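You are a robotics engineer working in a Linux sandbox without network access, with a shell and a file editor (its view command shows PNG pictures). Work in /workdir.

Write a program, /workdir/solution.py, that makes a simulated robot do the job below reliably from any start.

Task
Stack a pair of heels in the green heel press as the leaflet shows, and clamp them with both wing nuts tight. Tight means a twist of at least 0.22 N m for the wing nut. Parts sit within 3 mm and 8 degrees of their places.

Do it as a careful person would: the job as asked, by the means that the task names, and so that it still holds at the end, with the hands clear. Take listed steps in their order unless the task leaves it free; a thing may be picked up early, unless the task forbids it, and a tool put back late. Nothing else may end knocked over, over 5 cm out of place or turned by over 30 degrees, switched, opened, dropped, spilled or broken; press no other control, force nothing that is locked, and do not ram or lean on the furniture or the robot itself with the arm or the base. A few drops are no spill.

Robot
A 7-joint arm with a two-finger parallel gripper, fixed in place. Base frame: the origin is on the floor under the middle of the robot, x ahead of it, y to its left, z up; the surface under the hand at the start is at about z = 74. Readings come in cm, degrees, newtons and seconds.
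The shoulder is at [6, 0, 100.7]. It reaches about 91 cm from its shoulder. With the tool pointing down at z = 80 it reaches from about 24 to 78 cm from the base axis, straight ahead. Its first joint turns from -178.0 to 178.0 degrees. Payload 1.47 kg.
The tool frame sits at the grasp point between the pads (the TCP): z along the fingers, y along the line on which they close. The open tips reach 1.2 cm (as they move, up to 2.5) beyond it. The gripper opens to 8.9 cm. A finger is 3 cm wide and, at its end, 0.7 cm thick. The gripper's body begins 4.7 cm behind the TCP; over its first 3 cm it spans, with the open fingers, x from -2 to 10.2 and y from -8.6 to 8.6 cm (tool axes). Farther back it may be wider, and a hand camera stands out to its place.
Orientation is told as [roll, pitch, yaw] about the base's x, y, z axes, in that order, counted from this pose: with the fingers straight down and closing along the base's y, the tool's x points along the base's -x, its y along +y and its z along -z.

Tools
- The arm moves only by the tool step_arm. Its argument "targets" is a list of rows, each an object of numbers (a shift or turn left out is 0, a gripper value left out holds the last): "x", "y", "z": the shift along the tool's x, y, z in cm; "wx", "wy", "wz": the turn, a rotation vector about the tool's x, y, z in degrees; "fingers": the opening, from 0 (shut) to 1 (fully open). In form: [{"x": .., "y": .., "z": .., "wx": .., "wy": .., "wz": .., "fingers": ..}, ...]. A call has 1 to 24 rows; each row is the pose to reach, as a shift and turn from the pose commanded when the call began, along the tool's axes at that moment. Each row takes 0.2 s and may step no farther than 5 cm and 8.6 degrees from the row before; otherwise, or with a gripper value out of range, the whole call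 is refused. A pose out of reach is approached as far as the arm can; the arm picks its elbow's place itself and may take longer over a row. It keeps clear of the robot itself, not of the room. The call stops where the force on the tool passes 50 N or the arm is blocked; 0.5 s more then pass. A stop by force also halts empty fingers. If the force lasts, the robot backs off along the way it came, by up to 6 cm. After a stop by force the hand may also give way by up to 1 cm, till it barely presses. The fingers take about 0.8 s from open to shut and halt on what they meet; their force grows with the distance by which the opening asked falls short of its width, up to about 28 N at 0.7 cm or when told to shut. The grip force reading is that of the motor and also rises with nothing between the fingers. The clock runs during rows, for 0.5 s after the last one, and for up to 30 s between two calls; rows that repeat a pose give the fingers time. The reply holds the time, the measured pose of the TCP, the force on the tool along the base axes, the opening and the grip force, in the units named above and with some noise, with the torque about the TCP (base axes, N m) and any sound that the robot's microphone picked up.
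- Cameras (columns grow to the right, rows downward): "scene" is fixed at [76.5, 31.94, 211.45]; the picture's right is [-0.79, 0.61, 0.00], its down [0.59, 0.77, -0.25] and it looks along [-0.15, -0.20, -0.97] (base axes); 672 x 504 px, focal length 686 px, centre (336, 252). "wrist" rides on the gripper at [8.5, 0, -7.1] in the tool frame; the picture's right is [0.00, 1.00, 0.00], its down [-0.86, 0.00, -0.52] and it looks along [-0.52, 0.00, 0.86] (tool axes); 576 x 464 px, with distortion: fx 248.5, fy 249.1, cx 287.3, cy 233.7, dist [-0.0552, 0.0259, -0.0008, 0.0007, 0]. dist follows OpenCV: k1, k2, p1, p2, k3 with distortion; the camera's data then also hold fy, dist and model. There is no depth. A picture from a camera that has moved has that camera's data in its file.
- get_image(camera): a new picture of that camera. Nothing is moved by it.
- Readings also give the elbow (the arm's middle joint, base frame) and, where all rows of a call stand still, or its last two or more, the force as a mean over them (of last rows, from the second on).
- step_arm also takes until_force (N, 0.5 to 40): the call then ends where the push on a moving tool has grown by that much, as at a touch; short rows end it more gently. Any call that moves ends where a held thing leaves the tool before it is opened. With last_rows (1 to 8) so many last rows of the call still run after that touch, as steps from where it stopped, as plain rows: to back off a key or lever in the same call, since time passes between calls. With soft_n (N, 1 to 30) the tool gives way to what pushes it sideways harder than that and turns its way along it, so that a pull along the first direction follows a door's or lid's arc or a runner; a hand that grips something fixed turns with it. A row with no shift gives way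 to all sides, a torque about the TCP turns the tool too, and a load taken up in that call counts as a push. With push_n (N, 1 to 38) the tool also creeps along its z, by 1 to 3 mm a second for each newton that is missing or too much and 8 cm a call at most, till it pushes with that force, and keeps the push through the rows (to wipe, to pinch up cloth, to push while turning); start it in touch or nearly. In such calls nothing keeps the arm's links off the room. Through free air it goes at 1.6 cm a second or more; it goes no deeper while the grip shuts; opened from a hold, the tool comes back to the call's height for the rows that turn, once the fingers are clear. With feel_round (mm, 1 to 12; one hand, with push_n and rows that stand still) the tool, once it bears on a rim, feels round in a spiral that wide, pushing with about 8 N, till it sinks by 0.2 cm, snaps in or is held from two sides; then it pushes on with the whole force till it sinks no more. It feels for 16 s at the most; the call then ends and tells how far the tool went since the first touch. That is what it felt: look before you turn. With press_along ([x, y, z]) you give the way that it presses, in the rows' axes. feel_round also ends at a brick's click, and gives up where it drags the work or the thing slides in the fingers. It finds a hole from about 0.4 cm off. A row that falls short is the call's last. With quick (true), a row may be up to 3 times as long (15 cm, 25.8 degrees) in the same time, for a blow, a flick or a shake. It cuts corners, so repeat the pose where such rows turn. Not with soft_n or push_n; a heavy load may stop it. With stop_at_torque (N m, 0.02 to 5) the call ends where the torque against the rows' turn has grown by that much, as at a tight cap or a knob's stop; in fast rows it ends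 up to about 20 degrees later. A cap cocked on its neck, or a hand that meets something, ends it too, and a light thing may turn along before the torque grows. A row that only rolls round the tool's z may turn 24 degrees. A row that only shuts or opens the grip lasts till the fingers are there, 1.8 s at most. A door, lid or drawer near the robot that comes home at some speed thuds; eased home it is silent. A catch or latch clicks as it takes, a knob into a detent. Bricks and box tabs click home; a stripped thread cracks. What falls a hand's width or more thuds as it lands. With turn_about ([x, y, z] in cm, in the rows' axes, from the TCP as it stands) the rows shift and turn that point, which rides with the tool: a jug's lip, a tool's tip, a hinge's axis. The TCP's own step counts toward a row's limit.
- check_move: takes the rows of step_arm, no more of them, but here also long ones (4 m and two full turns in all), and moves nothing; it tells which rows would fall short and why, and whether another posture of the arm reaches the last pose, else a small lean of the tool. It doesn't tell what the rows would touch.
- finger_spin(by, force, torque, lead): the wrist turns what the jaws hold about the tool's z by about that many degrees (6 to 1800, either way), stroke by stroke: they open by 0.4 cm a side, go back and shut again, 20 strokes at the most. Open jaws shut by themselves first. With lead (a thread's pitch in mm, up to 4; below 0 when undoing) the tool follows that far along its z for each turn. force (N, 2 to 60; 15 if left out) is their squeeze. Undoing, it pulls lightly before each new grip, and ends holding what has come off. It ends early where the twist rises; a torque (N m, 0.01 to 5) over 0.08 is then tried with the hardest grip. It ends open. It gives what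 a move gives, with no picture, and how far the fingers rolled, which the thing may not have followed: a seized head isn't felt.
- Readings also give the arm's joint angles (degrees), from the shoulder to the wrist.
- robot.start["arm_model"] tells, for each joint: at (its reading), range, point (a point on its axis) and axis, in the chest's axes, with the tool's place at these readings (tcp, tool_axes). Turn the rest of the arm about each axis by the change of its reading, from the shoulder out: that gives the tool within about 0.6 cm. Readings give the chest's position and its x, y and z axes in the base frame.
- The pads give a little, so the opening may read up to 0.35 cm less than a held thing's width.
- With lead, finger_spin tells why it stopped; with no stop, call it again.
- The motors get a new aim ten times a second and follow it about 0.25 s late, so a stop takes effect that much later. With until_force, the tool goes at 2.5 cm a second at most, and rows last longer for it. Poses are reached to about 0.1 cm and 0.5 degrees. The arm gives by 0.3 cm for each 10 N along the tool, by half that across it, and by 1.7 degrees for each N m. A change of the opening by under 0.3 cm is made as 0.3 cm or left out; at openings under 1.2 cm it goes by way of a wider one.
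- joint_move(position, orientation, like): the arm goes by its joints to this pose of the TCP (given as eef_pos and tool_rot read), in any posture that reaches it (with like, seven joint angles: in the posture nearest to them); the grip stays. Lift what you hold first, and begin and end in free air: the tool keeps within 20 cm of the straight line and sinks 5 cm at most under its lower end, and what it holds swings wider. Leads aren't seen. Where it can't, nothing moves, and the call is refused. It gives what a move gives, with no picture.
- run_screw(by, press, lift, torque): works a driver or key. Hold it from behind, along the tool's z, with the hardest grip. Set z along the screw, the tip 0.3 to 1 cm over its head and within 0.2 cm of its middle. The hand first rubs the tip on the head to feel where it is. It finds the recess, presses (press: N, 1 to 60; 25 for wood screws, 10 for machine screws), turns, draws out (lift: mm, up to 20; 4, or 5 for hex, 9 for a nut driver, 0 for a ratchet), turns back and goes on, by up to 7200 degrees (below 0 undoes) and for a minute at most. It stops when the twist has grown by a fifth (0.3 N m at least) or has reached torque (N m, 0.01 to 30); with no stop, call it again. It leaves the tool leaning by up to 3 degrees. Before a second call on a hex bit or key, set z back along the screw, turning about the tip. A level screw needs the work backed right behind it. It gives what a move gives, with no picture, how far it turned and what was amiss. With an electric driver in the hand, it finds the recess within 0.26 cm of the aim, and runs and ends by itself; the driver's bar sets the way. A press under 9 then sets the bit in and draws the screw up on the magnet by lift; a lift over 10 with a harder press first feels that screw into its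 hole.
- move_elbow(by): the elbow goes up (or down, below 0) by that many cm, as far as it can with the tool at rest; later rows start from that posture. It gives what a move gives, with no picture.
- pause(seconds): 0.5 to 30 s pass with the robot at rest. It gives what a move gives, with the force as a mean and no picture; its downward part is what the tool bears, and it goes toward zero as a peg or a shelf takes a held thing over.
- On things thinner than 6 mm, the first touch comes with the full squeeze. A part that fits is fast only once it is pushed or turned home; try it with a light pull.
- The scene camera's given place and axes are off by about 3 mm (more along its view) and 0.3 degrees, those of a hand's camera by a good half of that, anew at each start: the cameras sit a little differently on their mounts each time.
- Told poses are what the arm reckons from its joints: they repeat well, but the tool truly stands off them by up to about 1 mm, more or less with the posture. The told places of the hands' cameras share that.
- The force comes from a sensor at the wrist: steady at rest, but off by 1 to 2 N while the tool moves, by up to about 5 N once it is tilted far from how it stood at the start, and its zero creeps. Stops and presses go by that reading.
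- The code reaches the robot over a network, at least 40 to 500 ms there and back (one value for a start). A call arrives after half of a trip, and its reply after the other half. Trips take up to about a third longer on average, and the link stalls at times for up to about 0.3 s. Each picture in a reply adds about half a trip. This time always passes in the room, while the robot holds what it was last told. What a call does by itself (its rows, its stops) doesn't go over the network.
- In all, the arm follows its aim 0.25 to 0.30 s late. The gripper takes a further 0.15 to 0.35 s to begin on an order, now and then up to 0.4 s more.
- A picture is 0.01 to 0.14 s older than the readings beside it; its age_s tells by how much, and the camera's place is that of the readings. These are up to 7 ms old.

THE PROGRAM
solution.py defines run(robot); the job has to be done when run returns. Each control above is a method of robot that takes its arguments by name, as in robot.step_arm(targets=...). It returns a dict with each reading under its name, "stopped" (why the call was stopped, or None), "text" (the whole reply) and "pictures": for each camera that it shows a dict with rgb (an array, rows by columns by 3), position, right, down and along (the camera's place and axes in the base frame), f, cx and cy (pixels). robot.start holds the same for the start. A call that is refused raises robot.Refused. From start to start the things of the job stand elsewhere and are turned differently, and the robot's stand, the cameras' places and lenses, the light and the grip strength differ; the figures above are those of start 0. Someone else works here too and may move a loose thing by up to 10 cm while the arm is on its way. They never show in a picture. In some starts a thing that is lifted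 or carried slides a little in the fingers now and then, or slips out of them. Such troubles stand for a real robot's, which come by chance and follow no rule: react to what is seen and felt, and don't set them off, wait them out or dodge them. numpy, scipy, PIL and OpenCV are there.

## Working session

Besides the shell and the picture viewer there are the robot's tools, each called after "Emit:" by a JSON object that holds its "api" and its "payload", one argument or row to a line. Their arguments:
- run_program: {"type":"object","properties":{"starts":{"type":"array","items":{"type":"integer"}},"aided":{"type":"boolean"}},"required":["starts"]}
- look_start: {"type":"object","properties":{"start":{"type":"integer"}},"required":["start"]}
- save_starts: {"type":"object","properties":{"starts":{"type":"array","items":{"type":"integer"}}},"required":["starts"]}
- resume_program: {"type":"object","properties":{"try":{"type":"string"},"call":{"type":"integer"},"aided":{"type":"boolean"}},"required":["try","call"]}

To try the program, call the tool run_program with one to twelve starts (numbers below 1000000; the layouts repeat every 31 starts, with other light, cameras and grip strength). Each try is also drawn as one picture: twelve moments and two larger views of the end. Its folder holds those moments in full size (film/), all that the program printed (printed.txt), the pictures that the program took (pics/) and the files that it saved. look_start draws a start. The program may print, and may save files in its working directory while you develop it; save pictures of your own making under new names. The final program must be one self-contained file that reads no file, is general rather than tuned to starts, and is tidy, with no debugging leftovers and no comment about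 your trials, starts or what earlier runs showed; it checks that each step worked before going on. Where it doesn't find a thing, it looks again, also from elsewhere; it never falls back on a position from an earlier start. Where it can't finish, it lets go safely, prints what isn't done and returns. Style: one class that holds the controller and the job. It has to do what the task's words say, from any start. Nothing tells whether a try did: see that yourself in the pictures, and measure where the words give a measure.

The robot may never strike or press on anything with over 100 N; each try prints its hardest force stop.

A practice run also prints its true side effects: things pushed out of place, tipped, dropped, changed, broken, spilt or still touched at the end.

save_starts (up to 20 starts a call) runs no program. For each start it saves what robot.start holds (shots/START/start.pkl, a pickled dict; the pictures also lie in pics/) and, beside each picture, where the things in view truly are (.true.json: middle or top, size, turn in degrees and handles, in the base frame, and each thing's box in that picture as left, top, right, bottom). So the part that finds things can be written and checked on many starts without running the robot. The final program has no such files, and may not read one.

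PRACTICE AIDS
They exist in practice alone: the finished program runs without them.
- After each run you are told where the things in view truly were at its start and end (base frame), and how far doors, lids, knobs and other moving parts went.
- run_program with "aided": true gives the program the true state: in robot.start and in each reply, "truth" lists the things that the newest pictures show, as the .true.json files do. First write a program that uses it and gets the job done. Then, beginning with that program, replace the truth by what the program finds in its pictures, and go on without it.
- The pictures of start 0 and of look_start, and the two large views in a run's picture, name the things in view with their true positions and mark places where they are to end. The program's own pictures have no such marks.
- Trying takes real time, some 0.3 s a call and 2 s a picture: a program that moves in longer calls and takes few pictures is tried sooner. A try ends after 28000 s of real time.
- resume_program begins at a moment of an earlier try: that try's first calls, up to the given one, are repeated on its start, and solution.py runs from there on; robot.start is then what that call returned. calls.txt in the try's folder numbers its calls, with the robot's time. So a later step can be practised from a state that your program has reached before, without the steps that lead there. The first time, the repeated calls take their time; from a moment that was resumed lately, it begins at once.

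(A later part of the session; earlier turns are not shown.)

```bash
cd /workdir && cat src/e_grasps.py && sed -n 1,330p src/f_job.py
```

```text
# ----------------------------------------------------------------------------- grasps

HOVER = 7.0
TIP_GAP = 0.08
OUT_LEAN, BACK_LEAN, SELF_RIGHTING = 63, 32, 28
FREE_RUNNING, SNUG, TIGHT = 0.09, 0.2, 0.42
LEAD_IN, SEATED, ROUND_THE_WINGS, WING_PLAY = 0.33, 0.035, 5.8, 10
SEARCH_OFFSETS = np.r_[[[0, 0]], circle((0, 0), 0.16, 6), circle((0, 0), 0.3, 9)]


def solids_of(kind, pose):
    return [solid(carry(pose, piece)) for piece in MODELS[kind].pieces]


def pinch(base, yaw, lean, roll, span, low, cost, final=False):
    """A grasp round the origin of `base`, with the lowest point of the pads `low` above it.

    `span` is the part's width between the pads at their first touch.
    A `final` grasp is one that is good enough to mount the part with.
    """
    tip = tip_reach(span)
    tool = hand(yaw, lean) @ turn(X, roll) @ shift(PAD_HALF * np.clip(lean / 36, -1, 1), 0, -tip)
    pads = box((-PAD_HALF, PAD_HALF), (-span / 2 - 0.72, span / 2 + 0.72), (tip,))
    tool = base @ raised(tool, low - carry(tool, pads)[:, 2].min())
    return SimpleNamespace(tool=tool, span=span, final=final,
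                           cost=cost + 0.25 * abs(lean) + 0.5 * abs(roll))


def biting(grasps, points):
    """The grasps whose pads reach well down over the places at which they first touch a part."""
    kept = []
    for grasp in grasps:
        x, y, z = carry(inverse(grasp.tool), points).T
        depth = tip_reach(grasp.span) - z
        y, depth = (values[(abs(x) < PAD_HALF) & (depth > 0)] for values in (y, depth))
        bite = min(depth[side > side.max() - 0.04].max() for side in (y, -y)) if len(y) else 0
        grasp.cost += 40 * max(0, 0.48 - bite) + 25 * (0.72 - min(bite, 1.3))
        kept += [grasp] * bool(bite > 0.22)
    return kept


def layer_grasps(kind, pose, low):
    """Across a heel layer from breast to back, from side to side or from a corner."""
    model = MODELS[kind]
    rim = model.top[:, :2]
    back_centre = np.array([0, BREAST_Y + model.length - model.width / 2])
    ways = [((0, 0), 90, 0), ((0, 0.2), 0, 3)]
    for corner in model.outline[:2]:
        towards = back_centre - corner
        ways.append((back_centre, np.degrees(np.arctan2(towards[1], towards[0])), 8))
    grasps = []
    for (through, way, cost), skew in product(ways, (0, -10, 10, -20, 20)):
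        if abs(skew) > 10 and cost < 8:
            continue
        base = shift(*through) @ turn(Z, way + skew)
        local = carry(inverse(base), level(rim, 0))
        touched = local[abs(local[:, 1]) < PAD_HALF + 0.3, 0]
        base = pose @ base @ shift((touched.max() + touched.min()) / 2)
        for yaw, lean in product((-90, 90), (0, 12, 25, 36, 48) if abs(skew) <= 10 else (0,)):
            grasps.append(pinch(base, yaw, lean, 0, np.ptp(touched), low,
                                cost + 0.6 * abs(skew), way == 90 and lean <= 12))
    return biting(grasps, carry(pose, model.top[:, :3]))


def bar_grasps(kind, pose, low):
    """Across the caul or the bar, best a little off its middle, so that one hole stays in view."""
    model = MODELS[kind]
    grasps = []
    for yaw, along, lean, roll in product((0, 180), range(-8, 9, 2), (0, 12, 25, 36),
                                          (0, -6, 6, -12, 12, -20, 20)):
        deeper = 0.32 - 0.4 * model.thickness + 0.85 * (model.width + 0.72) * np.radians(abs(roll))
        grasps.append(pinch(pose @ turn(Z, yaw) @ shift(along), 0, lean, roll, model.width,
                            min(low - deeper, 0.3),
                            2.5 * abs(along - 2) + 0.7 * abs(roll) + 20 * (low - TIP_GAP),
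                            abs(along) < 5))
    return grasps


def is_rolled(pose):
    """Whether a nut lies with one wing up and the other on the bench."""
    return abs(pose[2, 0]) > 0.15


def nut_grasps(pose, low):
    """By the hub if it stands; if it lies, by the wing tips, so that it can be stood up."""
    if tilt(pose) < 45:
        return [pinch(pose, yaw + skew, lean, 0, WING_SPAN if yaw % 180 else 2 * HUB_RADIUS,
                      low if yaw % 180 or lean else 0.3, 0.6 * abs(skew) + yaw % 180 / 20,
                      not (yaw % 180 or lean or skew))
                for yaw, skew, lean in product((0, 90, 180, 270), (0, -12, 12), (0, 15, 30, 45))]
    under = under_nut(pose)
    grasps = [pinch(under, yaw + skew, lean, 0, 2.3 + 0.04 * abs(skew), low, 15 + 0.6 * abs(skew))
              for yaw, skew, lean in product((0, 180), (0, -12, 12), (0, 15, 30, 45))]
    if not is_rolled(pose):
        ways = [(90, lean, 0.45) for lean in (OUT_LEAN, 55, 45, 32, 15, 0)]
        ways += [(-90, -10, -0.2), (-90, 0, -0.15)] + [(-90, lean, 0.45) for lean in (15, 30, 45)]
        for yaw, lean, back in ways:
            left = max(tilt(pose) - (lean + BACK_LEAN if yaw > 0 else OUT_LEAN - lean), 0)
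            grasps.append(pinch(under @ shift(y=-back), yaw, lean, 0, WING_SPAN, low,
                                0.8 * min(left, 30) - 0.25 * abs(lean), left < SELF_RIGHTING))
    return grasps


def makeshift_grasps(kind, pose, low):
    """From any side and on any bit of a part, for where there is little room."""
    points = carry(pose, MODELS[kind].skin)
    under = shift(*points.mean(0)[:2], points[:, 2].min())
    grasps = []
    for yaw, lean, roll, back in product(range(0, 360, 15), range(-45, 61, 15), (0, -8, 8),
                                         (0, 1, 2, -1, -2)):
        base = under @ turn(Z, yaw) @ shift(back)
        local = carry(inverse(pinch(base, 0, lean, 0, 3, low, 0).tool), points)
        local = local[(abs(local[:, 0]) < PAD_HALF) & (local[:, 2] < tip_reach(3))]
        if len(local) < 6:
            continue
        left, right = local[local[:, 1].argsort()[[0, -1]]]
        span, middle = right[1] - left[1], (right[1] + left[1]) / 2
        if 0.75 < span < FULL_OPENING - 1 and span * abs(roll) < 26:
            slant = np.hypot(*(right - left)[::2]) / span
            grasps.append(pinch(base @ shift(y=-middle), 0, lean, roll, span, low,
                                25 + 8 * abs(back) + 35 * slant))
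    return grasps if kind == NUT else biting(grasps, points)


def ways_to_rest(kind):
    """How a part may be set down on a place: its pose when let go, its pose at rest, a cost."""
    ways = [(UPRIGHT, UPRIGHT, 0)]
    if kind == NUT:
        for side, rock in product((-1, 1), (8, 16, 22, SELF_RIGHTING)):
            rim = shift(y=-side * HUB_RADIUS)
            ways.append((rim @ turn(X, side * rock) @ inverse(rim), UPRIGHT, 3 * rock))
        return ways + [(rest @ turn(Z, half), rest, 500)
                       for rest, half in product((ON_ITS_SIDE, WINGS_DOWN), (0, 180))]
    for way, rock in product(range(0, 360, 45 if kind in LAYERS else 180), (10, 20, 35, 50, 65)):
        rocked = turn(Z, way) @ turn(X, rock) @ turn(Z, -way)
        ways.append((raised(rocked, -heights(kind, rocked).min()), UPRIGHT, 100 + 5 * rock))
    return ways


def grasps_for(kind, pose, low=TIP_GAP):
    if kind == NUT:
        return nut_grasps(pose, low)
    return (layer_grasps if kind in LAYERS else bar_grasps)(kind, pose, low)


def finger_gap(tool, opening, obstacles):
    return gaps(carry(tool, finger_probes(opening)), obstacles).min()


def tip_height(tool, opening):
    """How far the fingertips are above the bench."""
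    return carry(tool, finger_probes(opening))[:, 2].min() - BENCH_Z


def arm_gap(joints, obstacles):
    balls = arm_balls(joints)
    return (np.minimum(gaps(balls[:, :3], obstacles), balls[:, 2] - BENCH_Z) - balls[:, 3]).min()


def working_posture(tool, obstacles, hover=HOVER):
    """A posture for a tool pose that is clear of everything and can be come down to, or None."""
    above = posture(raised(tool, hover))
    joints = None if above is None else posture(tool, above)
    if joints is None or abs(joints - above)[1::2].max() > 30 or strain(joints) > 90:
        return None
    return joints if min(arm_gap(joints, obstacles), arm_gap(above, obstacles)) > 0.3 else None


def bearing(pose):
    """The direction in which a place lies from the shoulder."""
    x, y, _ = pose[:3, 3] - SHOULDER
    return np.degrees(np.arctan2(y, x))


def on_stud(stud, roll, height=0.0):
    """The tool pose that holds a nut on a stud by its hub, the wrist rolled clockwise by `roll`."""
    tips = BAR_TOP - STUD_TOP + 0.45 + height
    return shift(*carry(stud, (0, 0, tips + tip_reach(2 * HUB_RADIUS)))) @ hand(bearing(stud) - roll)


def entry_height(kind, seat, press):
    """How far above its seat a part meets the tips of its pins or studs."""
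    return press[2, 3] + (PIN_TOP if kind in LAYERS else STUD_TOP) - seat[2, 3]


# -------------------------------------------------------------------------------- job

MAP_CELL, MAP_HALF = 0.5, 100
SURVEY_PLACES = ((17, 8), (17, -15), (-17, -15), (-17, 8))
FARTHER_PLACES = ((0, 9), (0, -14), (-27, 20), (27, 20), (28, -5), (-32, -3), (0, -30),
                  (-26, -28), (24, -28))
Mishap = RuntimeError  # raised by a step that did not work


class HeelPressJob:
    """The controller of the arm and the job that it does."""

    def __init__(self, robot):
        self.robot = robot
        self.mount, self.chance = np.eye(4), np.random.default_rng(0)
        self.press = self.rack = self.held = None
        self.leaflets, self.loose, self.stacked = [], [], []
        self.bad_grasps, self.trail, self.falls, self.clamped = [], [], {}, False
        self.bare = np.zeros((int(2 * MAP_HALF / MAP_CELL) + 1,) * 2, np.int8)
        self.clutter = self.bare < 0
        self.note(robot.start)

    # ---- controller

    def note(self, reply):
        """Take over the readings of a reply; tell why its call was stopped, if it was."""
        axes = Rotation.from_euler("xyz", reply["tool_rot"], degrees=True).as_matrix()
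        self.tool = frame(axes, reply["eef_pos"]) @ TOOL_DOWN
        self.joints = np.array(reply["joint angles"], float)
        self.opening = reply["grip_width"]
        self.force = np.array(reply["wrist_force"], float)
        self.torque = np.array(reply["wrist_torque"], float)
        if self.held is not None and (self.opening < self.held.width * 0.6 - 0.2
                                      or "left the tool" in (reply["stopped"] or "")):
            lost, self.held = self.held, None
            self.set_fingers(lost.width + 0.5)
            self.lose(unseen(lost.kind, self.tool @ lost.grip),
                      f"the {lost.kind} slipped out of the fingers")
        return reply["stopped"]

    def run_rows(self, steps, opening=None, **options):
        """Go through shifts and turns, given in the tool's own axes, in one call."""
        rows = [dict(zip(("x", "y", "z", "wx", "wy", "wz"), map(float, step))) for step in steps]
        if opening is not None:
            for row in rows:
                row["fingers"] = float(np.clip(opening / FULL_OPENING, 0, 1))
        try:
            return self.note(self.robot.step_arm(targets=rows, **options))
        except self.robot.Refused as refusal:
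            raise Mishap(f"a move was refused ({refusal})") from None

    def glide(self, goal, step=2.0, **options):
        """Move straight to a tool pose; tell why it stopped short, if it did."""
        while True:
            way = untwist(inverse(self.tool) @ goal)
            count = int(max(np.linalg.norm(way[:3]) / step, np.linalg.norm(way[3:]) / 7)) + 1
            shares = np.minimum(np.arange(1, min(count + 1, 24) + 1) / count, 1)
            stopped = self.run_rows(shares[:, None] * way, **options)
            if stopped or count <= 24:
                return stopped

    def lower(self, height, step, force):
        """Bring the tool straight down to a height; tell whether it met something first."""
        return bool(self.glide(raised(self.tool, height - self.tool[2, 3]), step,
                               until_force=force))

    def rise(self, height):
        self.glide(raised(self.tool, height), 1.5)

    def set_fingers(self, opening):
        self.run_rows(np.zeros((1, 6)), opening)

    def move_joints(self, joints):
        """Go straight to a posture by the joints; tell whether the robot agreed to it."""
        path = np.array([forward(q)[:3, 3] for q in np.linspace(self.joints, joints, 9)])
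        swing = np.linalg.norm(path - np.linspace(path[0], path[-1], 9), axis=1).max()
        if swing > 14 or path[:, 2].min() < min(path[0, 2], path[-1, 2]) - 3:
            return self.move_joints((self.joints + joints) / 2) and self.move_joints(joints)
        goal = forward(joints)
        angles = Rotation.from_matrix((goal @ TOOL_DOWN)[:3, :3]).as_euler("xyz", degrees=True)
        try:
            reply = self.robot.joint_move(position=goal[:3, 3].tolist(),
                                          orientation=angles.tolist(), like=joints.tolist())
        except self.robot.Refused:
            return False
        if self.note(reply):
            raise Mishap("the arm was stopped on its way")
        return True

    def obstacles(self, without=()):
        """All that is known to stand on the bench, and the robot's own column."""
        solids = [solid(prism(circle(SHOULDER[:2], 7.5), BENCH_Z, SHOULDER[2] + 5))]
        if self.press is None:
            return bundle([solid(prism(rectangle(200, 200), BENCH_Z, BENCH_Z + 28))])
        solids += solids_of(PRESS, self.press)
        if self.rack is not None:
            solids += solids_of(RACK, self.rack)
        for card in self.leaflets:
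            solids += solids_of(LEAFLET, card)
            solids.append(solid(carry(card, box((-150, 150), (20, 90), (0, 100)))))
        for part in self.loose + self.stacked:
            if not any(part is other for other in without):
                solids += solids_of(part.kind, part.pose)
        return bundle(solids)

    def clearance(self, joints, obstacles):
        """The least gap round the arm, the fingers and what they hold, in a posture."""
        points = finger_probes(self.opening)
        if self.held is not None:
            points = np.r_[points, carry(self.held.grip, MODELS[self.held.kind].skin)]
        points = carry(forward(joints), points)
        return min(gaps(points, obstacles).min(), points[:, 2].min() - BENCH_Z,
                   arm_gap(joints, obstacles) + 0.5)

    def route(self, goal, detour):
        """Postures that lead to a goal posture clear of everything, or None."""
        obstacles = self.obstacles()
        ends = [self.clearance(joints, obstacles) for joints in (self.joints, goal)]

        def clear(first, last, margin):
            count = int(abs(last - first).max() / 2.5) + 3
            return all(self.clearance(joints, obstacles) > margin
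                       for joints in np.linspace(first, last, count)[1:-1])

        def ways_up(joints, margin):
            tool = forward(joints)
            inward = unit((SHOULDER - tool[:3, 3]) * (1, 1, 0))
            ways = [(0, [])]
            for height, pull in product((4, 8, 14, 22, 30), (0, 0.4)):
                via = posture(shift(*(height * (UP + pull * inward))) @ tool, joints)
                if (via is not None and abs(via - joints).max() < 70 and ways[-1][0] < height
                        and clear(joints, via, min(margin - 0.3, 1.5))):
                    ways.append((height, [via]))
            return ways

        if not detour and min(ends) > 1 and clear(self.joints, goal, min(min(ends) - 0.1, 2.0)):
            return [goal]
        outs, backs = ways_up(self.joints, ends[0]), ways_up(goal, ends[1])
        for (_, out), (_, back) in sorted(product(outs, backs), key=lambda p: p[0][0] + p[1][0]):
            if not detour and clear(([self.joints] + out)[-1], (back + [goal])[0], 1.8):
                return out + back + [goal]
        for spread in np.linspace(5, 45, 150):
            out, back = (ways[self.chance.integers(len(ways))][1] for ways in (outs, backs))
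            first, last = ([self.joints] + out)[-1], (back + [goal])[0]
            via = (first + (last - first) * self.chance.random(7)
                   + self.chance.normal(0, spread, 7) * (1, 0.6, 0.3, 0.6, 0.3, 0.3, 0))
            via = via.clip(*JOINT_RANGE.T)
            if (self.clearance(via, obstacles) > 5
                    and clear(first, via, 1.8) and clear(via, last, 1.8)):
                return out + [via] + back + [goal]
        return None

    def travel(self, goal):
        """Go to a posture by a clear route; tell whether that could be done.

        Where there is none, the arm first goes back along the way it last came.
        """
        refused = False
        for _ in range(0 if goal is None else 7):
            route = self.route(goal, refused)
            if route is not None:
                self.trail = [self.joints] + route[:-1]
                if all(self.move_joints(joints) for joints in route):
                    return True
                refused, self.trail = True, []
            elif not (self.trail and self.can_retrace() and self.move_joints(self.trail.pop())):
                break
        return False

    def can_retrace(self):
        obstacles = self.obstacles()
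        return all(self.clearance(joints, obstacles) > 0.5
                   for joints in np.linspace(self.joints, self.trail[-1], 30)[5:])

    # ---- looking

    def picture(self):
        reply = self.robot.get_image(camera="wrist")
        return make_view(reply["pictures"]["wrist"], self.mount, self.tool, self.opening)

    def scene_picture(self):
        return make_view(self.robot.get_image(camera="scene")["pictures"]["scene"])

    def aim_camera(self, target, distance, yaws=range(0, 360, 30), leans=(31, 15, 45, 0)):
        """Bring the wrist camera to look at a point; tell whether that could be done."""
        obstacles, options = self.obstacles(), []
        for yaw, lean in product(yaws, leans):
            tool = hand(yaw, lean)
            tool[:3, 3] = target - carry(tool, CAMERA_AT + distance * CAMERA_LOOK)
            joints = posture(tool)
            if joints is not None and self.clearance(joints, obstacles) > 2.5:
                options.append((strain(joints) + 0.3 * abs(joints - self.joints).max()
                                + 3 * abs(lean - leans[0]), joints))
        options.sort(key=lambda option: option[0])
        return any(self.travel(joints) for _, joints in options[:5])

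    def find_press(self):
        """Find the press and the leaflets; then calibrate the wrist camera on the press."""
        views = [make_view(self.robot.start["pictures"]["scene"]),
                 make_view(self.robot.start["pictures"]["wrist"], None, self.tool, self.opening)]
        elsewhere = [(45, 0), (35, -35), (35, 35), (0, -45), (0, 45)]
        while self.press is None:
            for guess in [pose for view in views for _, pose in spot_press(view)][:4]:
                if self.aim_camera(guess[:3, 3], 46):
                    views = [self.scene_picture(), self.picture()]
                    self.press = confirm_press(views[1], guess)
                if self.press is not None:
                    break
            else:
                if not elsewhere:
                    raise Mishap("the heel press was not found")
                self.aim_camera(np.r_[elsewhere.pop(0), BENCH_Z], 50)
                views = [self.scene_picture(), self.picture()]
        self.leaflets = spot_leaflets(views, self.press)
        plate, close = carry(self.press, (0, 0, PLATE_TOP)), []
        for yaw in heading(self.press) + np.array([0, 90, 180, 270]):
            if self.aim_camera(plate, 20, (yaw - 20, yaw, yaw + 20), (15, 0, 31)):
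                close.append(self.picture())
        self.press = fit(views[1:] + close, PRESS, self.press, (0.5, 0.5, 0.15, 0, 0, 1),
                         reaches=(7, 5, 4, 3, 2.5, 2, 2),
                         mount_spread=(0.2, 0.2, 0.25, 0.2, 0.2, 0.2))
        self.mount = inverse(views[1].told) @ views[1].eye
        for view in views[1:] + close:
            self.observe(view)

    def observe(self, view=None):
        """Bring what is known of the loose parts up to date with a wrist picture."""
        view = view or self.picture()
        centre = on_level(view, view.centre, BENCH_Z)
        half = min(view.eye[2, 3] - BENCH_Z + 6, 34)
        covered = [(LEAFLET, card) for card in self.leaflets] + [(PRESS, self.press)]
        covered += [(part.kind, part.pose)
                    for part in self.stacked + [part for part in self.loose if part.fallen]]
        if self.held is not None:
            covered.append((self.held.kind, self.tool @ self.held.grip))
        for kind, pose in covered:
            hide_thing(view, kind, pose)
        rest = copy(view)
        for kind, bottoms in ((CAUL, (0, RACK_TOP)), (BAR, (RACK_TOP, 0))):
            if self.needed(kind):
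                self.merge(view, [kind], spot_bars(view, kind, centre, half,
                                                   BENCH_Z + np.array(bottoms)))
        for part in self.parts(CAUL) + self.parts(BAR):
            hide_thing(rest, part.kind, part.pose)
        kinds = [kind for kind in LAYERS if self.needed(kind)]
        if kinds:
            self.merge(rest, kinds, spot_layers(rest, centre, half, BENCH_Z))
        self.merge(rest, [NUT], spot_nuts(rest, centre, half, BENCH_Z))
        self.find_rack(rest)
        self.map_bench(copy(rest), centre, half)

    def parts(self, kind):
        return [part for part in self.loose if part.kind == kind]

    def needed(self, kind):
        """How many parts of a kind should still be lying about."""
        taken = self.stacked + [self.held] * (self.held is not None)
        return WANTED[kind] - sum(part.kind == kind for part in taken)

    def merge(self, view, kinds, found):
        """Update the loose parts of some kinds with their sightings in one picture."""
        for kind in kinds:
            fresh = [part for part in found if part.kind == kind]
            for old in self.parts(kind):
                agree, seen = support(view, kind, old.pose)
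                new = next((part for part in fresh if apart(part.pose, old.pose) < 2), None)
                if new is not None:
                    fresh = [part for part in fresh if part is not new]
                    vars(old).update(vars(better_of(old, new)))
                elif seen > 0.7 and agree < 0.3 and not lingers(view, old):
                    self.forget(old)
            for new in fresh:
                known = self.parts(kind)
                if len(known) >= self.needed(kind) > 0:
                    old = min(known, key=lambda part: apart(part.pose, new.pose))
                    if new.trust < min(old.trust, 0.7):
                        continue
                    self.forget(old)
                self.loose.append(new)

    def forget(self, part):
        self.loose = [other for other in self.loose if other is not part]

    def find_rack(self, view):
        """Follow the rest that the bar lies on."""
        guesses = [] if self.rack is None else [self.rack]
        for bar in self.parts(BAR):
            under = shift(*bar.pose[:2, 3], BENCH_Z) @ turn(Z, heading(bar.pose))
            guesses += sorted((under @ shift(y=side * RACK_AHEAD) for side in (-1, 1)),
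                              key=lambda pose: apart(pose, self.press))
        if self.rack is None and guesses:
            self.rack = guesses[0]
        rated = []
        for guess in guesses:
            pose = fit([view], RACK, guess, (0.3, 0.3, 0, 0, 0, 1.5))
            agree, seen = support(view, RACK, pose)
            if agree > 0.55 and seen > 0.3:
                rated.append((agree * seen, pose))
        if rated:
            self.rack = max(rated, key=lambda entry: entry[0])[1]

    def map_bench(self, view, centre, half):
        """Mark where a picture shows bare bench (1) and where something unknown (-1)."""
        for part in self.loose:
            hide_thing(view, part.kind, part.pose, 0.5)
        if self.rack is not None:
            hide_thing(view, RACK, self.rack, 0.5)
        middle = np.round(centre[:2] / MAP_CELL) * MAP_CELL
        tones, seen, points = plan_view(view, np.r_[middle, BENCH_Z], half, MAP_CELL)
        bare = looks_bare(tones, seen)
        seen &= (abs(points[..., :2]) < MAP_HALF).all(2)
        self.bare[self.map_cells(points[seen])] = np.where(bare[seen], 1, -1)
        bench = cv2.morphologyEx((self.bare > 0).astype(np.uint8), cv2.MORPH_OPEN, np.ones((7, 7)))
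        if bench.any():
            cv2.fillConvexPoly(bench, cv2.convexHull(cv2.findNonZero(bench)), 1)
        self.clutter = (cv2.erode(bench, np.ones((3, 3))) > 0) & (self.bare < 0)

    @staticmethod
    def map_cells(points):
        cells = np.round((points[..., :2].clip(-MAP_HALF, MAP_HALF) + MAP_HALF) / MAP_CELL)
        return cells[..., 1].astype(int), cells[..., 0].astype(int)

    def look_at(self, point, distance=30):
        if self.aim_camera(point, distance):
            self.observe()

    def survey(self):
        for place in SURVEY_PLACES:
            self.look_at(carry(self.press, (*place, 0)), 32)
```

```bash
cd /workdir && sed -n 330,911p src/f_job.py
```

```text
    def all_known(self, kind):
        return len(self.parts(kind)) >= self.needed(kind)

    def search(self, kind):
        """Look from more places, under the caul and on the press, for the parts of a kind."""
        for caul in [] if self.all_known(kind) else self.parts(CAUL):
            if caul.pose[2, 3] > BENCH_Z + 0.2:
                self.move_away(caul)
        for place in FARTHER_PLACES + SURVEY_PLACES:
            if not self.all_known(kind):
                self.look_at(carry(self.press, (*place, 0)), 26)
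        for place in [self.press, self.rack] + self.bad_grasps[-2:]:
            if place is not None and not self.all_known(kind):
                self.hunt(kind, place)

    def hunt(self, kind, place):
        """Look from all sides for a part that may have fallen anyhow near a place."""
        centre, views = np.r_[place[:2, 3], BENCH_Z + 3], []
        for yaw in bearing(place) + np.array([-135, -45, 45, 135]):
            if self.aim_camera(centre, 32 if kind in (CAUL, BAR) else 25,
                               (yaw - 25, yaw, yaw + 25), (0, 12, 24)):
                self.set_fingers(FULL_OPENING)
                views.append(self.picture())
                self.observe(copy(views[-1]))
        if len(views) < 2:
            return
        for part in self.parts(kind):
            if apart(part.pose, place) < 14 and not (
                    lies_plainly(kind, part.pose) and borne_out(views, kind, part.pose) > 0.62):
                self.forget(part)
        while not self.all_known(kind):
            pose = spot_fallen(views, kind, centre, self.obstacles())
            if pose is None:
                break
            seats = [seat for seat in self.seats(kind) if kind != NUT and alike(seat, pose, 0.35, 4)]
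            if seats:
                self.stacked.append(SimpleNamespace(kind=kind, pose=seats[0]))
            else:
                self.loose.append(unseen(kind, pose, not lies_plainly(kind, pose)))

    def lose(self, part, why):
        """Break off a step after which a part has to be looked for anew."""
        self.falls[part.kind] = part.pose
        self.forget(part)
        raise Mishap(why)

    # ---- picking up and setting down

    def seats(self, kind):
        """The poses in which the next part of a kind may end."""
        taken = [part.pose for part in self.stacked if part.kind == kind]
        height = PLATE_TOP + LAYER_THICKNESS * (LAYERS.index(kind) if kind in LAYERS else 5)
        if kind in LAYERS:
            seats = [self.press @ shift(x, HEEL_Y, height) for x in (-HEEL_X, HEEL_X)]
        elif kind == NUT:
            seats = [self.press @ shift(x, 0, STUD_TOP) for x in (-STUD_X, STUD_X)]
        else:
            height += MODELS[CAUL].thickness * (kind == BAR)
            seats = [self.press @ shift(z=height) @ turn(Z, yaw) for yaw in (0, 180)]
        return [seat for seat in seats if all(apart(seat, pose) > 2 for pose in taken)]

    def best_seat(self, kind, grip, span, obstacles):
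        """The seat that is easiest to reach with a grip, with its posture and cost; or None."""
        options = []
        for seat in self.seats(kind):
            tool = seat @ inverse(grip)
            joints = working_posture(tool, obstacles, entry_height(kind, seat, self.press) + 2)
            drops = [drop for drop in (0, 0.3, 0.6)
                     if finger_gap(raised(tool, drop + 0.4), span + 1.2, obstacles) > 0.2]
            if joints is not None and drops:
                cost = (0.1 * strain(joints) + 3 * max(0, 2 - arm_gap(joints, obstacles))
                        + 25 * drops[0])
                options.append(SimpleNamespace(pose=seat, joints=joints, drop=drops[0], cost=cost))
        return min(options, key=lambda option: option.cost, default=None)

    def risk(self, joints, opening):
        """A cost for coming low over places where something unknown shows on the bench."""
        fingers = carry(forward(joints), finger_probes(opening))
        balls = arm_balls(joints)
        balls = balls[balls[:, 2] - balls[:, 3] < BENCH_Z + 8]
        rims = balls[:, None, :2] + balls[:, None, 3:] * circle((0, 0), 0.7, 6)
        points = np.r_[fingers[fingers[:, 2] < BENCH_Z + 4.5, :2], rims.reshape(-1, 2)]
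        return min(2 * self.clutter[self.map_cells(points)].sum(), 30)

    def best_grasp(self, kind, pose, grasps, obstacles):
        """The best of some grasps that fits in among the obstacles, or None."""
        if gaps(carry(pose, MODELS[kind].skin) + (0, 0, 0.5), obstacles).min() < -0.5:
            return None
        best = None
        for grasp in sorted(grasps, key=lambda g: g.cost + 40 * (not g.final)):
            cost = grasp.cost + 40 * (not grasp.final)
            if best is not None and cost >= best.cost:
                break
            for spare in (1.5, 1.1, 0.7):
                grasp.opening = min(grasp.span + spare, FULL_OPENING)
                if finger_gap(raised(grasp.tool, 0.3), grasp.opening, obstacles) > 0.2 + spare / 4:
                    break
            gap = min(finger_gap(grasp.tool, grasp.opening, obstacles),
                      finger_gap(grasp.tool, grasp.span, obstacles))
            fits = gap > 0.15 and tip_height(grasp.tool, grasp.span) > -0.2
            joints = working_posture(grasp.tool, obstacles) if fits else None
            if joints is None:
                continue
            cost += (10 * (1.5 - spare) + 25 * max(0, 0.6 - gap) + (strain(joints) / 17) ** 2
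                     + self.risk(joints, grasp.opening)
                     + 50 * sum(alike(grasp.tool, tool) for tool in self.bad_grasps))
            if grasp.final and kind != NUT:
                seat = self.best_seat(kind, inverse(grasp.tool) @ pose, grasp.span, obstacles)
                grasp.final = seat is not None
                cost += seat.cost if grasp.final else 40
            if best is None or cost < best.cost:
                best, grasp.cost, grasp.joints = grasp, cost, joints
        return best

    def plan_for(self, part, *without, bonus=10):
        """The grasp to take a part with, were some other parts not there; or None.

        Grasps that the hand already stands over get a bonus.
        """
        kind, pose, obstacles = part.kind, part.pose, self.obstacles((part,) + without)

        def best(grasps):
            for grasp in grasps:
                if apart(grasp.tool, self.tool) < 2.5:
                    grasp.cost -= bonus * alike(raised(grasp.tool, HOVER), self.tool)
            return self.best_grasp(kind, pose, grasps, obstacles)

        lows = [-0.5, -0.15, TIP_GAP, 0.27] if part.fallen else [TIP_GAP]
        plans = [best([grasp for low in lows for grasp in grasps_for(kind, pose, low)])]
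        if (part.fallen or kind not in (CAUL, BAR)) and (plans[0] is None or plans[0].cost > 75):
            if part.fallen:
                lows = [-0.4, *np.arange(0.27, np.ptp(heights(kind, pose)) - 0.3, 0.9)]
            plans += [best(makeshift_grasps(kind, pose, low)) for low in lows]
        return min(filter(None, plans), key=lambda plan: plan.cost, default=None)

    def pick(self, part):
        """Take up a part, after a last look at it from just above."""
        for looks in range(7):
            grasp = self.plan_for(part, bonus=10 * max(looks, 1))
            if grasp is None:
                self.drag(part)
                self.lose(part, f"there was no room to grip the {part.kind}")
            hover = raised(grasp.tool, HOVER)
            if alike(self.tool, hover):
                return self.close_on(part, grasp)
            if not self.travel(posture(hover, grasp.joints)):
                self.bad_grasps += [grasp.tool] * 2
                continue
            self.observe()
            if not any(part is other for other in self.loose):
                raise Mishap(f"the {part.kind} is no longer where it was")
        self.lose(part, f"the {part.kind} was not made out well enough")

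    def drag(self, part):
        """Press on a part with the fingertips and draw it a little way towards more room."""
        obstacles, skin = self.obstacles((part,)), carry(part.pose, MODELS[part.kind].skin)
        footprint, options = level(skin[:, :2], BENCH_Z - 3), []
        for way, yaw in product(level(circle((0, 0), 1, 16), 0), range(0, 360, 30)):
            tool = pinch(shift(*skin.mean(0)), yaw, 0, 0, 0, 0.3, 0).tool
            if all(finger_gap(shift(*far * way) @ tool, 0, obstacles) > 0.1 for far in range(4)):
                room = sum(gaps(footprint + far * way, obstacles).min() for far in range(1, 4))
                joints = working_posture(tool, obstacles)
                if joints is not None:
                    options.append((room - 0.02 * strain(joints) + self.chance.random(),
                                    way, tool, joints))
        for _, way, tool, joints in sorted(options, key=lambda option: -option[0])[:3]:
            if self.travel(posture(raised(tool, HOVER), joints)):
                self.set_fingers(0)
                self.lower(tool[2, 3] - 1, 0.25, 4)
                steps = np.arange(0, 3.5, 0.25)[:, None] * np.r_[way @ self.tool[:3, :3], 0, 0, 0]
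                self.run_rows(steps, push_n=8)
                part.pose = shift(*3 * way) @ part.pose
                return

    def close_on(self, part, grasp):
        self.glide(raised(grasp.tool, 3.5), opening=grasp.opening)
        self.set_fingers(grasp.opening)
        lowest = tip_height(grasp.tool, grasp.span)
        swing = (tip_reach(grasp.span - 0.2) - tip_reach(self.opening)) * -grasp.tool[2, 2]
        height = grasp.tool[2, 3]
        self.bad_grasps.append(grasp.tool)
        part.views, part.trust = [], 0.1
        blocked = self.glide(raised(grasp.tool, 0.3), 0.4, until_force=4)
        if not blocked and lowest < 0.4:
            if self.lower(height - lowest - swing - 0.5, 0.12, 4):
                height = self.tool[2, 3] + swing + lowest
            blocked = height > grasp.tool[2, 3] + 0.4
        if blocked:
            self.lose(part, f"the fingers met something beside the {part.kind}")
        self.glide(raised(grasp.tool, height - grasp.tool[2, 3]))
        self.set_fingers(0)
        if not (0.25 if part.kind == NUT else grasp.span / 2) < self.opening < grasp.span + 0.8:
            self.set_fingers(grasp.opening + 0.5)
            self.lose(part, f"the fingers missed the {part.kind}")
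        self.forget(part)
        self.held = SimpleNamespace(kind=part.kind, width=self.opening, final=grasp.final,
                                    grip=inverse(grasp.tool) @ part.pose)
        self.rise(4.5)
        self.check_grip()
        self.bad_grasps.pop()

    def check_grip(self):
        """See how the part sits in the fingers; tell how far it has shifted since last seen."""
        held, view = self.held, self.picture()
        pose, agree = fit_in_hand(view, held.kind, self.tool, held.grip)
        if agree < 0.45:
            held.final = False
            return 0.0
        before, held.grip = held.grip, inverse(self.tool) @ pose
        points = MODELS[held.kind].skin
        return np.linalg.norm(carry(held.grip, points) - carry(before, points), axis=1).max()

    def resting_places(self, margin):
        """Tool poses that lay the held part `margin` clear of all else, each with its rest."""
        kind, obstacles = self.held.kind, self.obstacles()
        room = cv2.distanceTransform((self.bare > 0).astype(np.uint8), cv2.DIST_L2, 3) * MAP_CELL
        places = box(np.arange(-70, 80, 2.5), np.arange(-70, 70, 2.5), (BENCH_Z,))
        reach = np.linalg.norm((places - SHOULDER)[:, :2], axis=1)
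        keep = (reach > 28) & (reach < 67) & (room[self.map_cells(places)] > 2)
        places, reach = places[keep], reach[keep]
        effort = (np.linalg.norm((places - self.tool[:3, 3])[:, :2], axis=1) + abs(reach - 48)
                  + 0.5 * np.linalg.norm(places - self.press[:3, 3], axis=1)
                  - 3 * np.minimum(room[self.map_cells(places)], 11))
        ways, options = [], []
        for release, rest, cost in ways_to_rest(kind):
            tool = release @ inverse(self.held.grip)
            drop = max(0, 0.05 - carry(tool, finger_probes(self.opening))[:, 2].min())
            if tool[2, 2] < -0.4 and drop < (0.7 if kind == NUT else 1.2):
                ways.append((cost + 60 * drop, raised(tool, drop), rest))
        ways = sorted(ways, key=lambda way: way[0])[:None if kind == NUT else 3]
        for (cost, tool, rest), yaw in product(ways, range(0, 360, 15)):
            tool, rest = turn(Z, yaw) @ tool, turn(Z, yaw) @ rest
            points = places[:, None] + carry(rest, MODELS[kind].skin[::3]) * (1, 1, 0)
            costs = effort + cost + 0.05 * np.linalg.norm(untwist(inverse(self.tool) @ tool)[3:])
            options += [(costs[i], places[i], tool, rest)
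                        for i in np.nonzero(room[self.map_cells(points)].min(1) > 0.7)[0]]
        for _, place, tool, rest in sorted(options, key=lambda option: option[0]):
            footprint = level((place + carry(rest, MODELS[kind].skin))[:, :2], BENCH_Z - 3)
            if gaps(footprint, obstacles).min() > margin:
                yield shift(*place) @ tool, shift(*place) @ rest

    def ways_down(self, margin, choosy):
        """Ways to set the held part down; if `choosy`, so that it can be taken up properly."""
        kind, obstacles, checks = self.held.kind, self.obstacles(), 0
        for tool, pose in islice(self.resting_places(margin), 3000):
            if finger_gap(tool, self.opening + 1.6, obstacles) < 0.6:
                continue
            joints = working_posture(tool, obstacles, 4)
            if joints is None or self.risk(joints, self.opening) > 6:
                continue
            if choosy:
                checks += 1
                if checks > 250:
                    return
                grasps = [grasp for grasp in grasps_for(kind, pose) if grasp.final]
                again = strain(joints) < 60 and self.best_grasp(kind, pose, grasps, obstacles)
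                if not again or again.cost > 30:
                    continue
            yield tool, pose, posture(raised(tool, 4), joints)

    def set_down(self):
        """Lay the held part on the bench, out of the way."""
        for margin, choosy in ((4.0, True), (1.2, True), (1.0, False)):
            for tool, pose, above in islice(self.ways_down(margin, choosy), 3):
                if self.travel(above):
                    return self.release_at(pose, tool)
        raise Mishap(f"there is no free place for the {self.held.kind}")

    def release_at(self, pose, tool):
        if not self.glide(raised(tool, 0.7), 0.5, until_force=4):
            self.lower(tool[2, 3] - 1.0, 0.12, 4)
        kind = self.held.kind
        self.let_go(1.6)
        self.loose.append(unseen(kind, pose))
        self.rise(HOVER)
        self.observe()

    def let_go(self, spare):
        self.held = None
        self.set_fingers(self.opening + spare)

    def move_away(self, part, depth=0):
        """Set a part down elsewhere and look at the place where it lay."""
        place = part.pose[:3, 3].copy()
        self.take(part, depth)
        self.set_down()
        self.look_at(place, 26)

    def take(self, part, depth=0):
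        """Pick up a part, first moving away a neighbour that blocks it."""
        if self.plan_for(part) is None and depth < 2:
            near = sorted((other for other in self.loose if other is not part
                           and apart(other.pose, part.pose) < 17),
                          key=lambda other: apart(other.pose, part.pose) + 20 * (other.kind == BAR))
            for other in near:
                if self.plan_for(part, other) is not None:
                    self.move_away(other, depth + 1)
                    break
        self.pick(part)

    def fetch(self, kind):
        """Take up the part of a kind that is easiest to get."""
        if not self.parts(kind):
            self.search(kind)
        if not self.parts(kind):
            raise Mishap(f"no {kind} was found")
        plans = [(self.plan_for(part), part) for part in self.parts(kind)]
        _, part = min(plans, key=lambda p: p[0].cost - 1e3 * p[1].fallen if p[0] else 1e3)
        if kind == NUT and not part.fallen:
            self.inspect_nut(part)
            if is_rolled(part.pose) and self.press_wings(part):
                self.inspect_nut(part)
        self.take(part)

    def inspect_nut(self, nut):
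        """Look at a nut along its bore, which shows how it lies."""
        yaws = heading(under_nut(nut.pose)) + np.array([90, -90, 60, -60, 120, -120])
        if self.aim_camera(carry(nut.pose, (0, 0, 1.15)), 18, yaws, (0, 12)):
            self.observe()
        if not any(nut is part for part in self.loose):
            raise Mishap("the wing nut is no longer where it was")

    def press_wings(self, nut):
        """Tip both wings of a rolled nut onto the bench; tell whether there was room for it."""
        obstacles = self.obstacles((nut,))
        for yaw in (-90, 90):
            tool = pinch(under_nut(nut.pose) @ shift(y=-0.65 - PAD_HALF), yaw, 0, 0, 2.7, 0.3, 0).tool
            joints = working_posture(tool, obstacles)
            if joints is None or finger_gap(tool, 2.7, obstacles) < 0.3:
                continue
            if self.travel(posture(raised(tool, HOVER), joints)):
                self.glide(raised(tool, 2.5), opening=2.7)
                self.glide(tool, 0.12, until_force=4)
                self.rise(HOVER)
                nut.views, nut.trust = [], 0.1
                return True
        return False

    # ---- mounting

    def line_up(self, seat, height):
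        """Hold the part level above its seat, as it is seen to sit in the fingers now."""
        for _ in range(3):
            self.glide(raised(seat, height) @ inverse(self.held.grip))
            if self.check_grip() < 0.15:
                break

    def feel_for_hole(self):
        """Press the held part down gently and slide it round until it sinks."""
        self.run_rows(np.zeros((3, 6)), push_n=6, feel_round=3,
                      press_along=(-self.tool[2, :3]).tolist())

    def thread_on(self, seat):
        """Bring the held part down over its pins or studs; tell whether it is home."""
        kind = self.held.kind
        entry = entry_height(kind, seat.pose, self.press)
        above = raised(seat.pose, entry + 2) @ inverse(self.held.grip)
        if not self.travel(posture(above, seat.joints)):
            return False
        for offset in SEARCH_OFFSETS[:3 if kind in LAYERS else None]:
            self.line_up(seat.pose, entry + 0.8)
            if not self.held.final:
                return False
            tool = shift(*offset) @ seat.pose @ inverse(self.held.grip)
            self.glide(raised(tool, entry + 0.35))
            if not self.glide(raised(tool, entry - 0.7), 0.08, until_force=3):
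                break
            if kind in LAYERS:
                self.feel_for_hole()
                if self.tool[2, 3] < tool[2, 3] + entry - 0.6:
                    break
            self.rise(1.0)
        else:
            return False
        nearly = tool[2, 3] + seat.drop + 0.4
        if self.tool[2, 3] > nearly and not self.lower(nearly, 0.35, 14):
            self.lower(nearly - 1.0, 0.1, 9)
        return self.tool[2, 3] < nearly

    def stack(self, kind):
        """One go at getting a flat part onto the press."""
        self.fetch(kind)
        seat = self.best_seat(kind, self.held.grip, self.opening, self.obstacles())
        if not (self.held.final and seat is not None and self.thread_on(seat)):
            return self.put_aside()
        self.let_go(1.3)
        self.stacked.append(SimpleNamespace(kind=kind, pose=seat.pose))
        self.rise(HOVER)
        view = self.picture()
        pose = fit([view], kind, seat.pose, (0.1, 0.1, 0.3, 0, 0, 2))
        if support(view, kind, pose)[0] < 0.4 or colour_gap(face_tones(view, kind, pose), kind) > 4:
            self.lose(self.stacked.pop(), f"the {kind} is not on the press")

    def wrist_roll(self):
        return (bearing(self.tool) - heading(self.tool) + 180) % 360 - 180

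    def roll_wrist(self, roll, step, **options):
        """Turn the hand about its own axis to a roll; tell why it stopped short, if it did."""
        angle = roll - self.wrist_roll()
        count = int(abs(angle) / step) + 1
        for calls in np.array_split(np.ones(count), count // 24 + 1):
            steps = np.cumsum(calls)[:, None] * (0, 0, 0, 0, 0, angle / count)
            stopped = self.run_rows(steps, **options)
            if stopped:
                break
        return stopped

    def go_over_stud(self, stud, roll):
        joints = posture(on_stud(stud, 0, 5.5))
        if joints is None or not self.travel(np.r_[joints[:6], joints[6] + roll]):
            raise Mishap("a stud cannot be reached")

    def screw_on(self):
        """One go at getting a wing nut onto the thread of a free stud."""
        self.fetch(NUT)
        if not (self.held.final and self.held.width < 2 and self.catch_thread()):
            self.put_aside()

    def catch_thread(self):
        """Set the held nut on a stud, turn it and pull at it; tell whether it stays there."""
        stud = min(self.seats(NUT), key=lambda seat: apart(seat, self.tool))
        self.go_over_stud(stud, -155)
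        seat = shift(*stud[:3, 3]) @ turn(Z, heading(self.tool @ self.held.grip))
        self.line_up(seat, 0.8)
        if not self.held.final or self.held.grip[2, 2] > -0.98:
            return False
        tool = seat @ inverse(self.held.grip)
        self.glide(raised(tool, 0.4))
        self.lower(tool[2, 3] - 0.8, 0.08, 3)
        self.feel_for_hole()
        if not 0.15 < tool[2, 3] - self.tool[2, 3] < 0.8:
            return False
        self.roll_wrist(100, 8, push_n=6, turn_about=self.held.grip[:3, 3].tolist())
        height = self.tool[2, 3]
        self.glide(raised(self.tool, 1.0), 0.08, until_force=10)
        if self.tool[2, 3] > height + 0.35:
            return False
        gap = STUD_TOP - BAR_TOP - LEAD_IN - THREAD_PITCH * 255 / 360
        self.stacked.append(SimpleNamespace(kind=NUT, stud=stud, pose=raised(stud, -0.8), gap=gap,
                                            roll=self.wrist_roll() - WING_PLAY, snags=0))
        self.let_go(ROUND_THE_WINGS - self.opening)
        self.rise(HOVER)
        return True

    def grip_hub(self, nut):
        """Wind the wrist back and grip a nut on its stud; give the torque read before gripping."""
        roll = (nut.roll + 120) % 180 - 120
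        tool = on_stud(nut.stud, roll)
        if apart(self.tool, tool) < 1 and self.tool[2, 3] < tool[2, 3] + 1:
            self.roll_wrist(roll, 23)
        else:
            self.clear_press()
            self.set_fingers(ROUND_THE_WINGS)
            self.go_over_stud(nut.stud, roll)
            if self.glide(raised(tool, 0.3), 0.5, until_force=5):
                raise Mishap("the fingers met something beside a stud")
        self.glide(tool)
        zero = self.torque[2]
        self.set_fingers(0)
        if abs(self.opening - 2 * HUB_RADIUS) > 0.6:
            self.set_fingers(ROUND_THE_WINGS)
            nut.roll += 70
            raise Mishap("the fingers did not close on the hub of a wing nut")
        return zero

    def wind(self, end, torque, zero, step):
        """Roll the wrist on to `end`, slowly where it goes hard; tell whether it met the torque."""
        stopped = False
        for _ in range(30):
            if self.wrist_roll() > (150 if stopped else end - 2):
                break
            load = self.torque[2] - zero
            if stopped or load > FREE_RUNNING - 0.02:
                if self.roll_wrist(self.wrist_roll() + 16, 0.7,
                                   stop_at_torque=max(torque - load, 0.03)):
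                    return True
                stopped = False
            else:
                stopped = self.roll_wrist(min(self.wrist_roll() + 23 * step, end), step,
                                          stop_at_torque=FREE_RUNNING)
        return False

    def stroke(self, nut, torque, angle):
        """Turn a nut by up to an angle; tell whether it came tight.

        `gap` counts down its way to the bar. A nut that sticks before it is there is eased off.
        """
        zero = self.grip_hub(nut)
        start = self.wrist_roll()
        if nut.gap > SEATED:
            torque = TIGHT + 0.06 * nut.snags
        tight = self.wind(min(start + angle + WING_PLAY, 110), torque, zero,
                          12 if nut.gap > 0.1 else 2.5)
        nut.roll = self.wrist_roll() - WING_PLAY
        if tight and nut.snags < 6 and nut.gap - THREAD_PITCH * (nut.roll - start) / 360 > SEATED:
            self.roll_wrist(max(nut.roll - 70, -155), 7)
            nut.roll, nut.snags, tight = self.wrist_roll() + WING_PLAY, nut.snags + 1, False
        nut.gap -= THREAD_PITCH * (nut.roll - start) / 360
        self.set_fingers(ROUND_THE_WINGS)
        return tight

    def clamp(self):
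        """Run both nuts down to just above the bar, then tighten them by turns."""
        nuts = [part for part in self.stacked[::-1] if part.kind == NUT]
        for nut in nuts:
            for _ in range(24):
                angle = (nut.gap - 0.05) / THREAD_PITCH * 360
                if angle < 15 or self.stroke(nut, TIGHT, angle):
                    break
        for torque in (SNUG, TIGHT, TIGHT):
            for _ in range(14):
                nuts.reverse()
                if all([self.stroke(nut, torque, 60) for nut in nuts]):
                    break
            else:
                raise Mishap("the wing nuts did not come tight")
        self.clamped = True

    def put_aside(self):
        if self.held is not None:
            self.clear_press()
            self.set_down()

    def clear_press(self):
        """Rise until fingers and part are above the pins and studs, if they are among them."""
        if apart(self.tool, self.press) < 16:
            lowest = self.tool[2, 3] - 3
            self.rise(max(self.press[2, 3] + STUD_TOP + 1.5 - lowest, 0.5))

    # ---- the whole job

    def persist(self, step, done, aim):
        """Repeat a step until its aim is reached, backing off and looking after each mishap."""
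        troubled = False
        for _ in range(14):
            try:
                if troubled:
                    self.recover()
                troubled = False
                if done():
                    return
                step()
            except Mishap as mishap:
                print(f"Trying again: {mishap}.")
                troubled = True
        raise Mishap(f"could not {aim}")

    def recover(self):
        """Back off, empty the hand and find out where a part that fell is lying now."""
        self.rise(5)
        self.put_aside()
        self.observe()
        while self.falls:
            self.hunt(*self.falls.popitem())

    def work(self):
        self.find_press()
        self.survey()
        for kind in LAYERS:
            self.persist(lambda: self.search(kind), lambda: self.all_known(kind),
                         f"find each {kind}")
        for kind in WANTED:
            self.persist(self.screw_on if kind == NUT else lambda: self.stack(kind),
                         lambda: not self.needed(kind), f"put each {kind} in place")
        self.persist(self.clamp, lambda: self.clamped, "tighten the wing nuts")

    def run(self):
        try:
            self.work()
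        except Mishap as mishap:
            left = [kind for kind in WANTED
                    if sum(part.kind == kind for part in self.stacked) < WANTED[kind]]
            print(f"Stopped: {mishap}. Not in place: {', '.join(left) or 'nothing'}. "
                  "The heels are not clamped.")
        for step in (self.put_aside, lambda: self.rise(15)):
            with suppress(Mishap):
                step()


def run(robot):
    HeelPressJob(robot).run()
```

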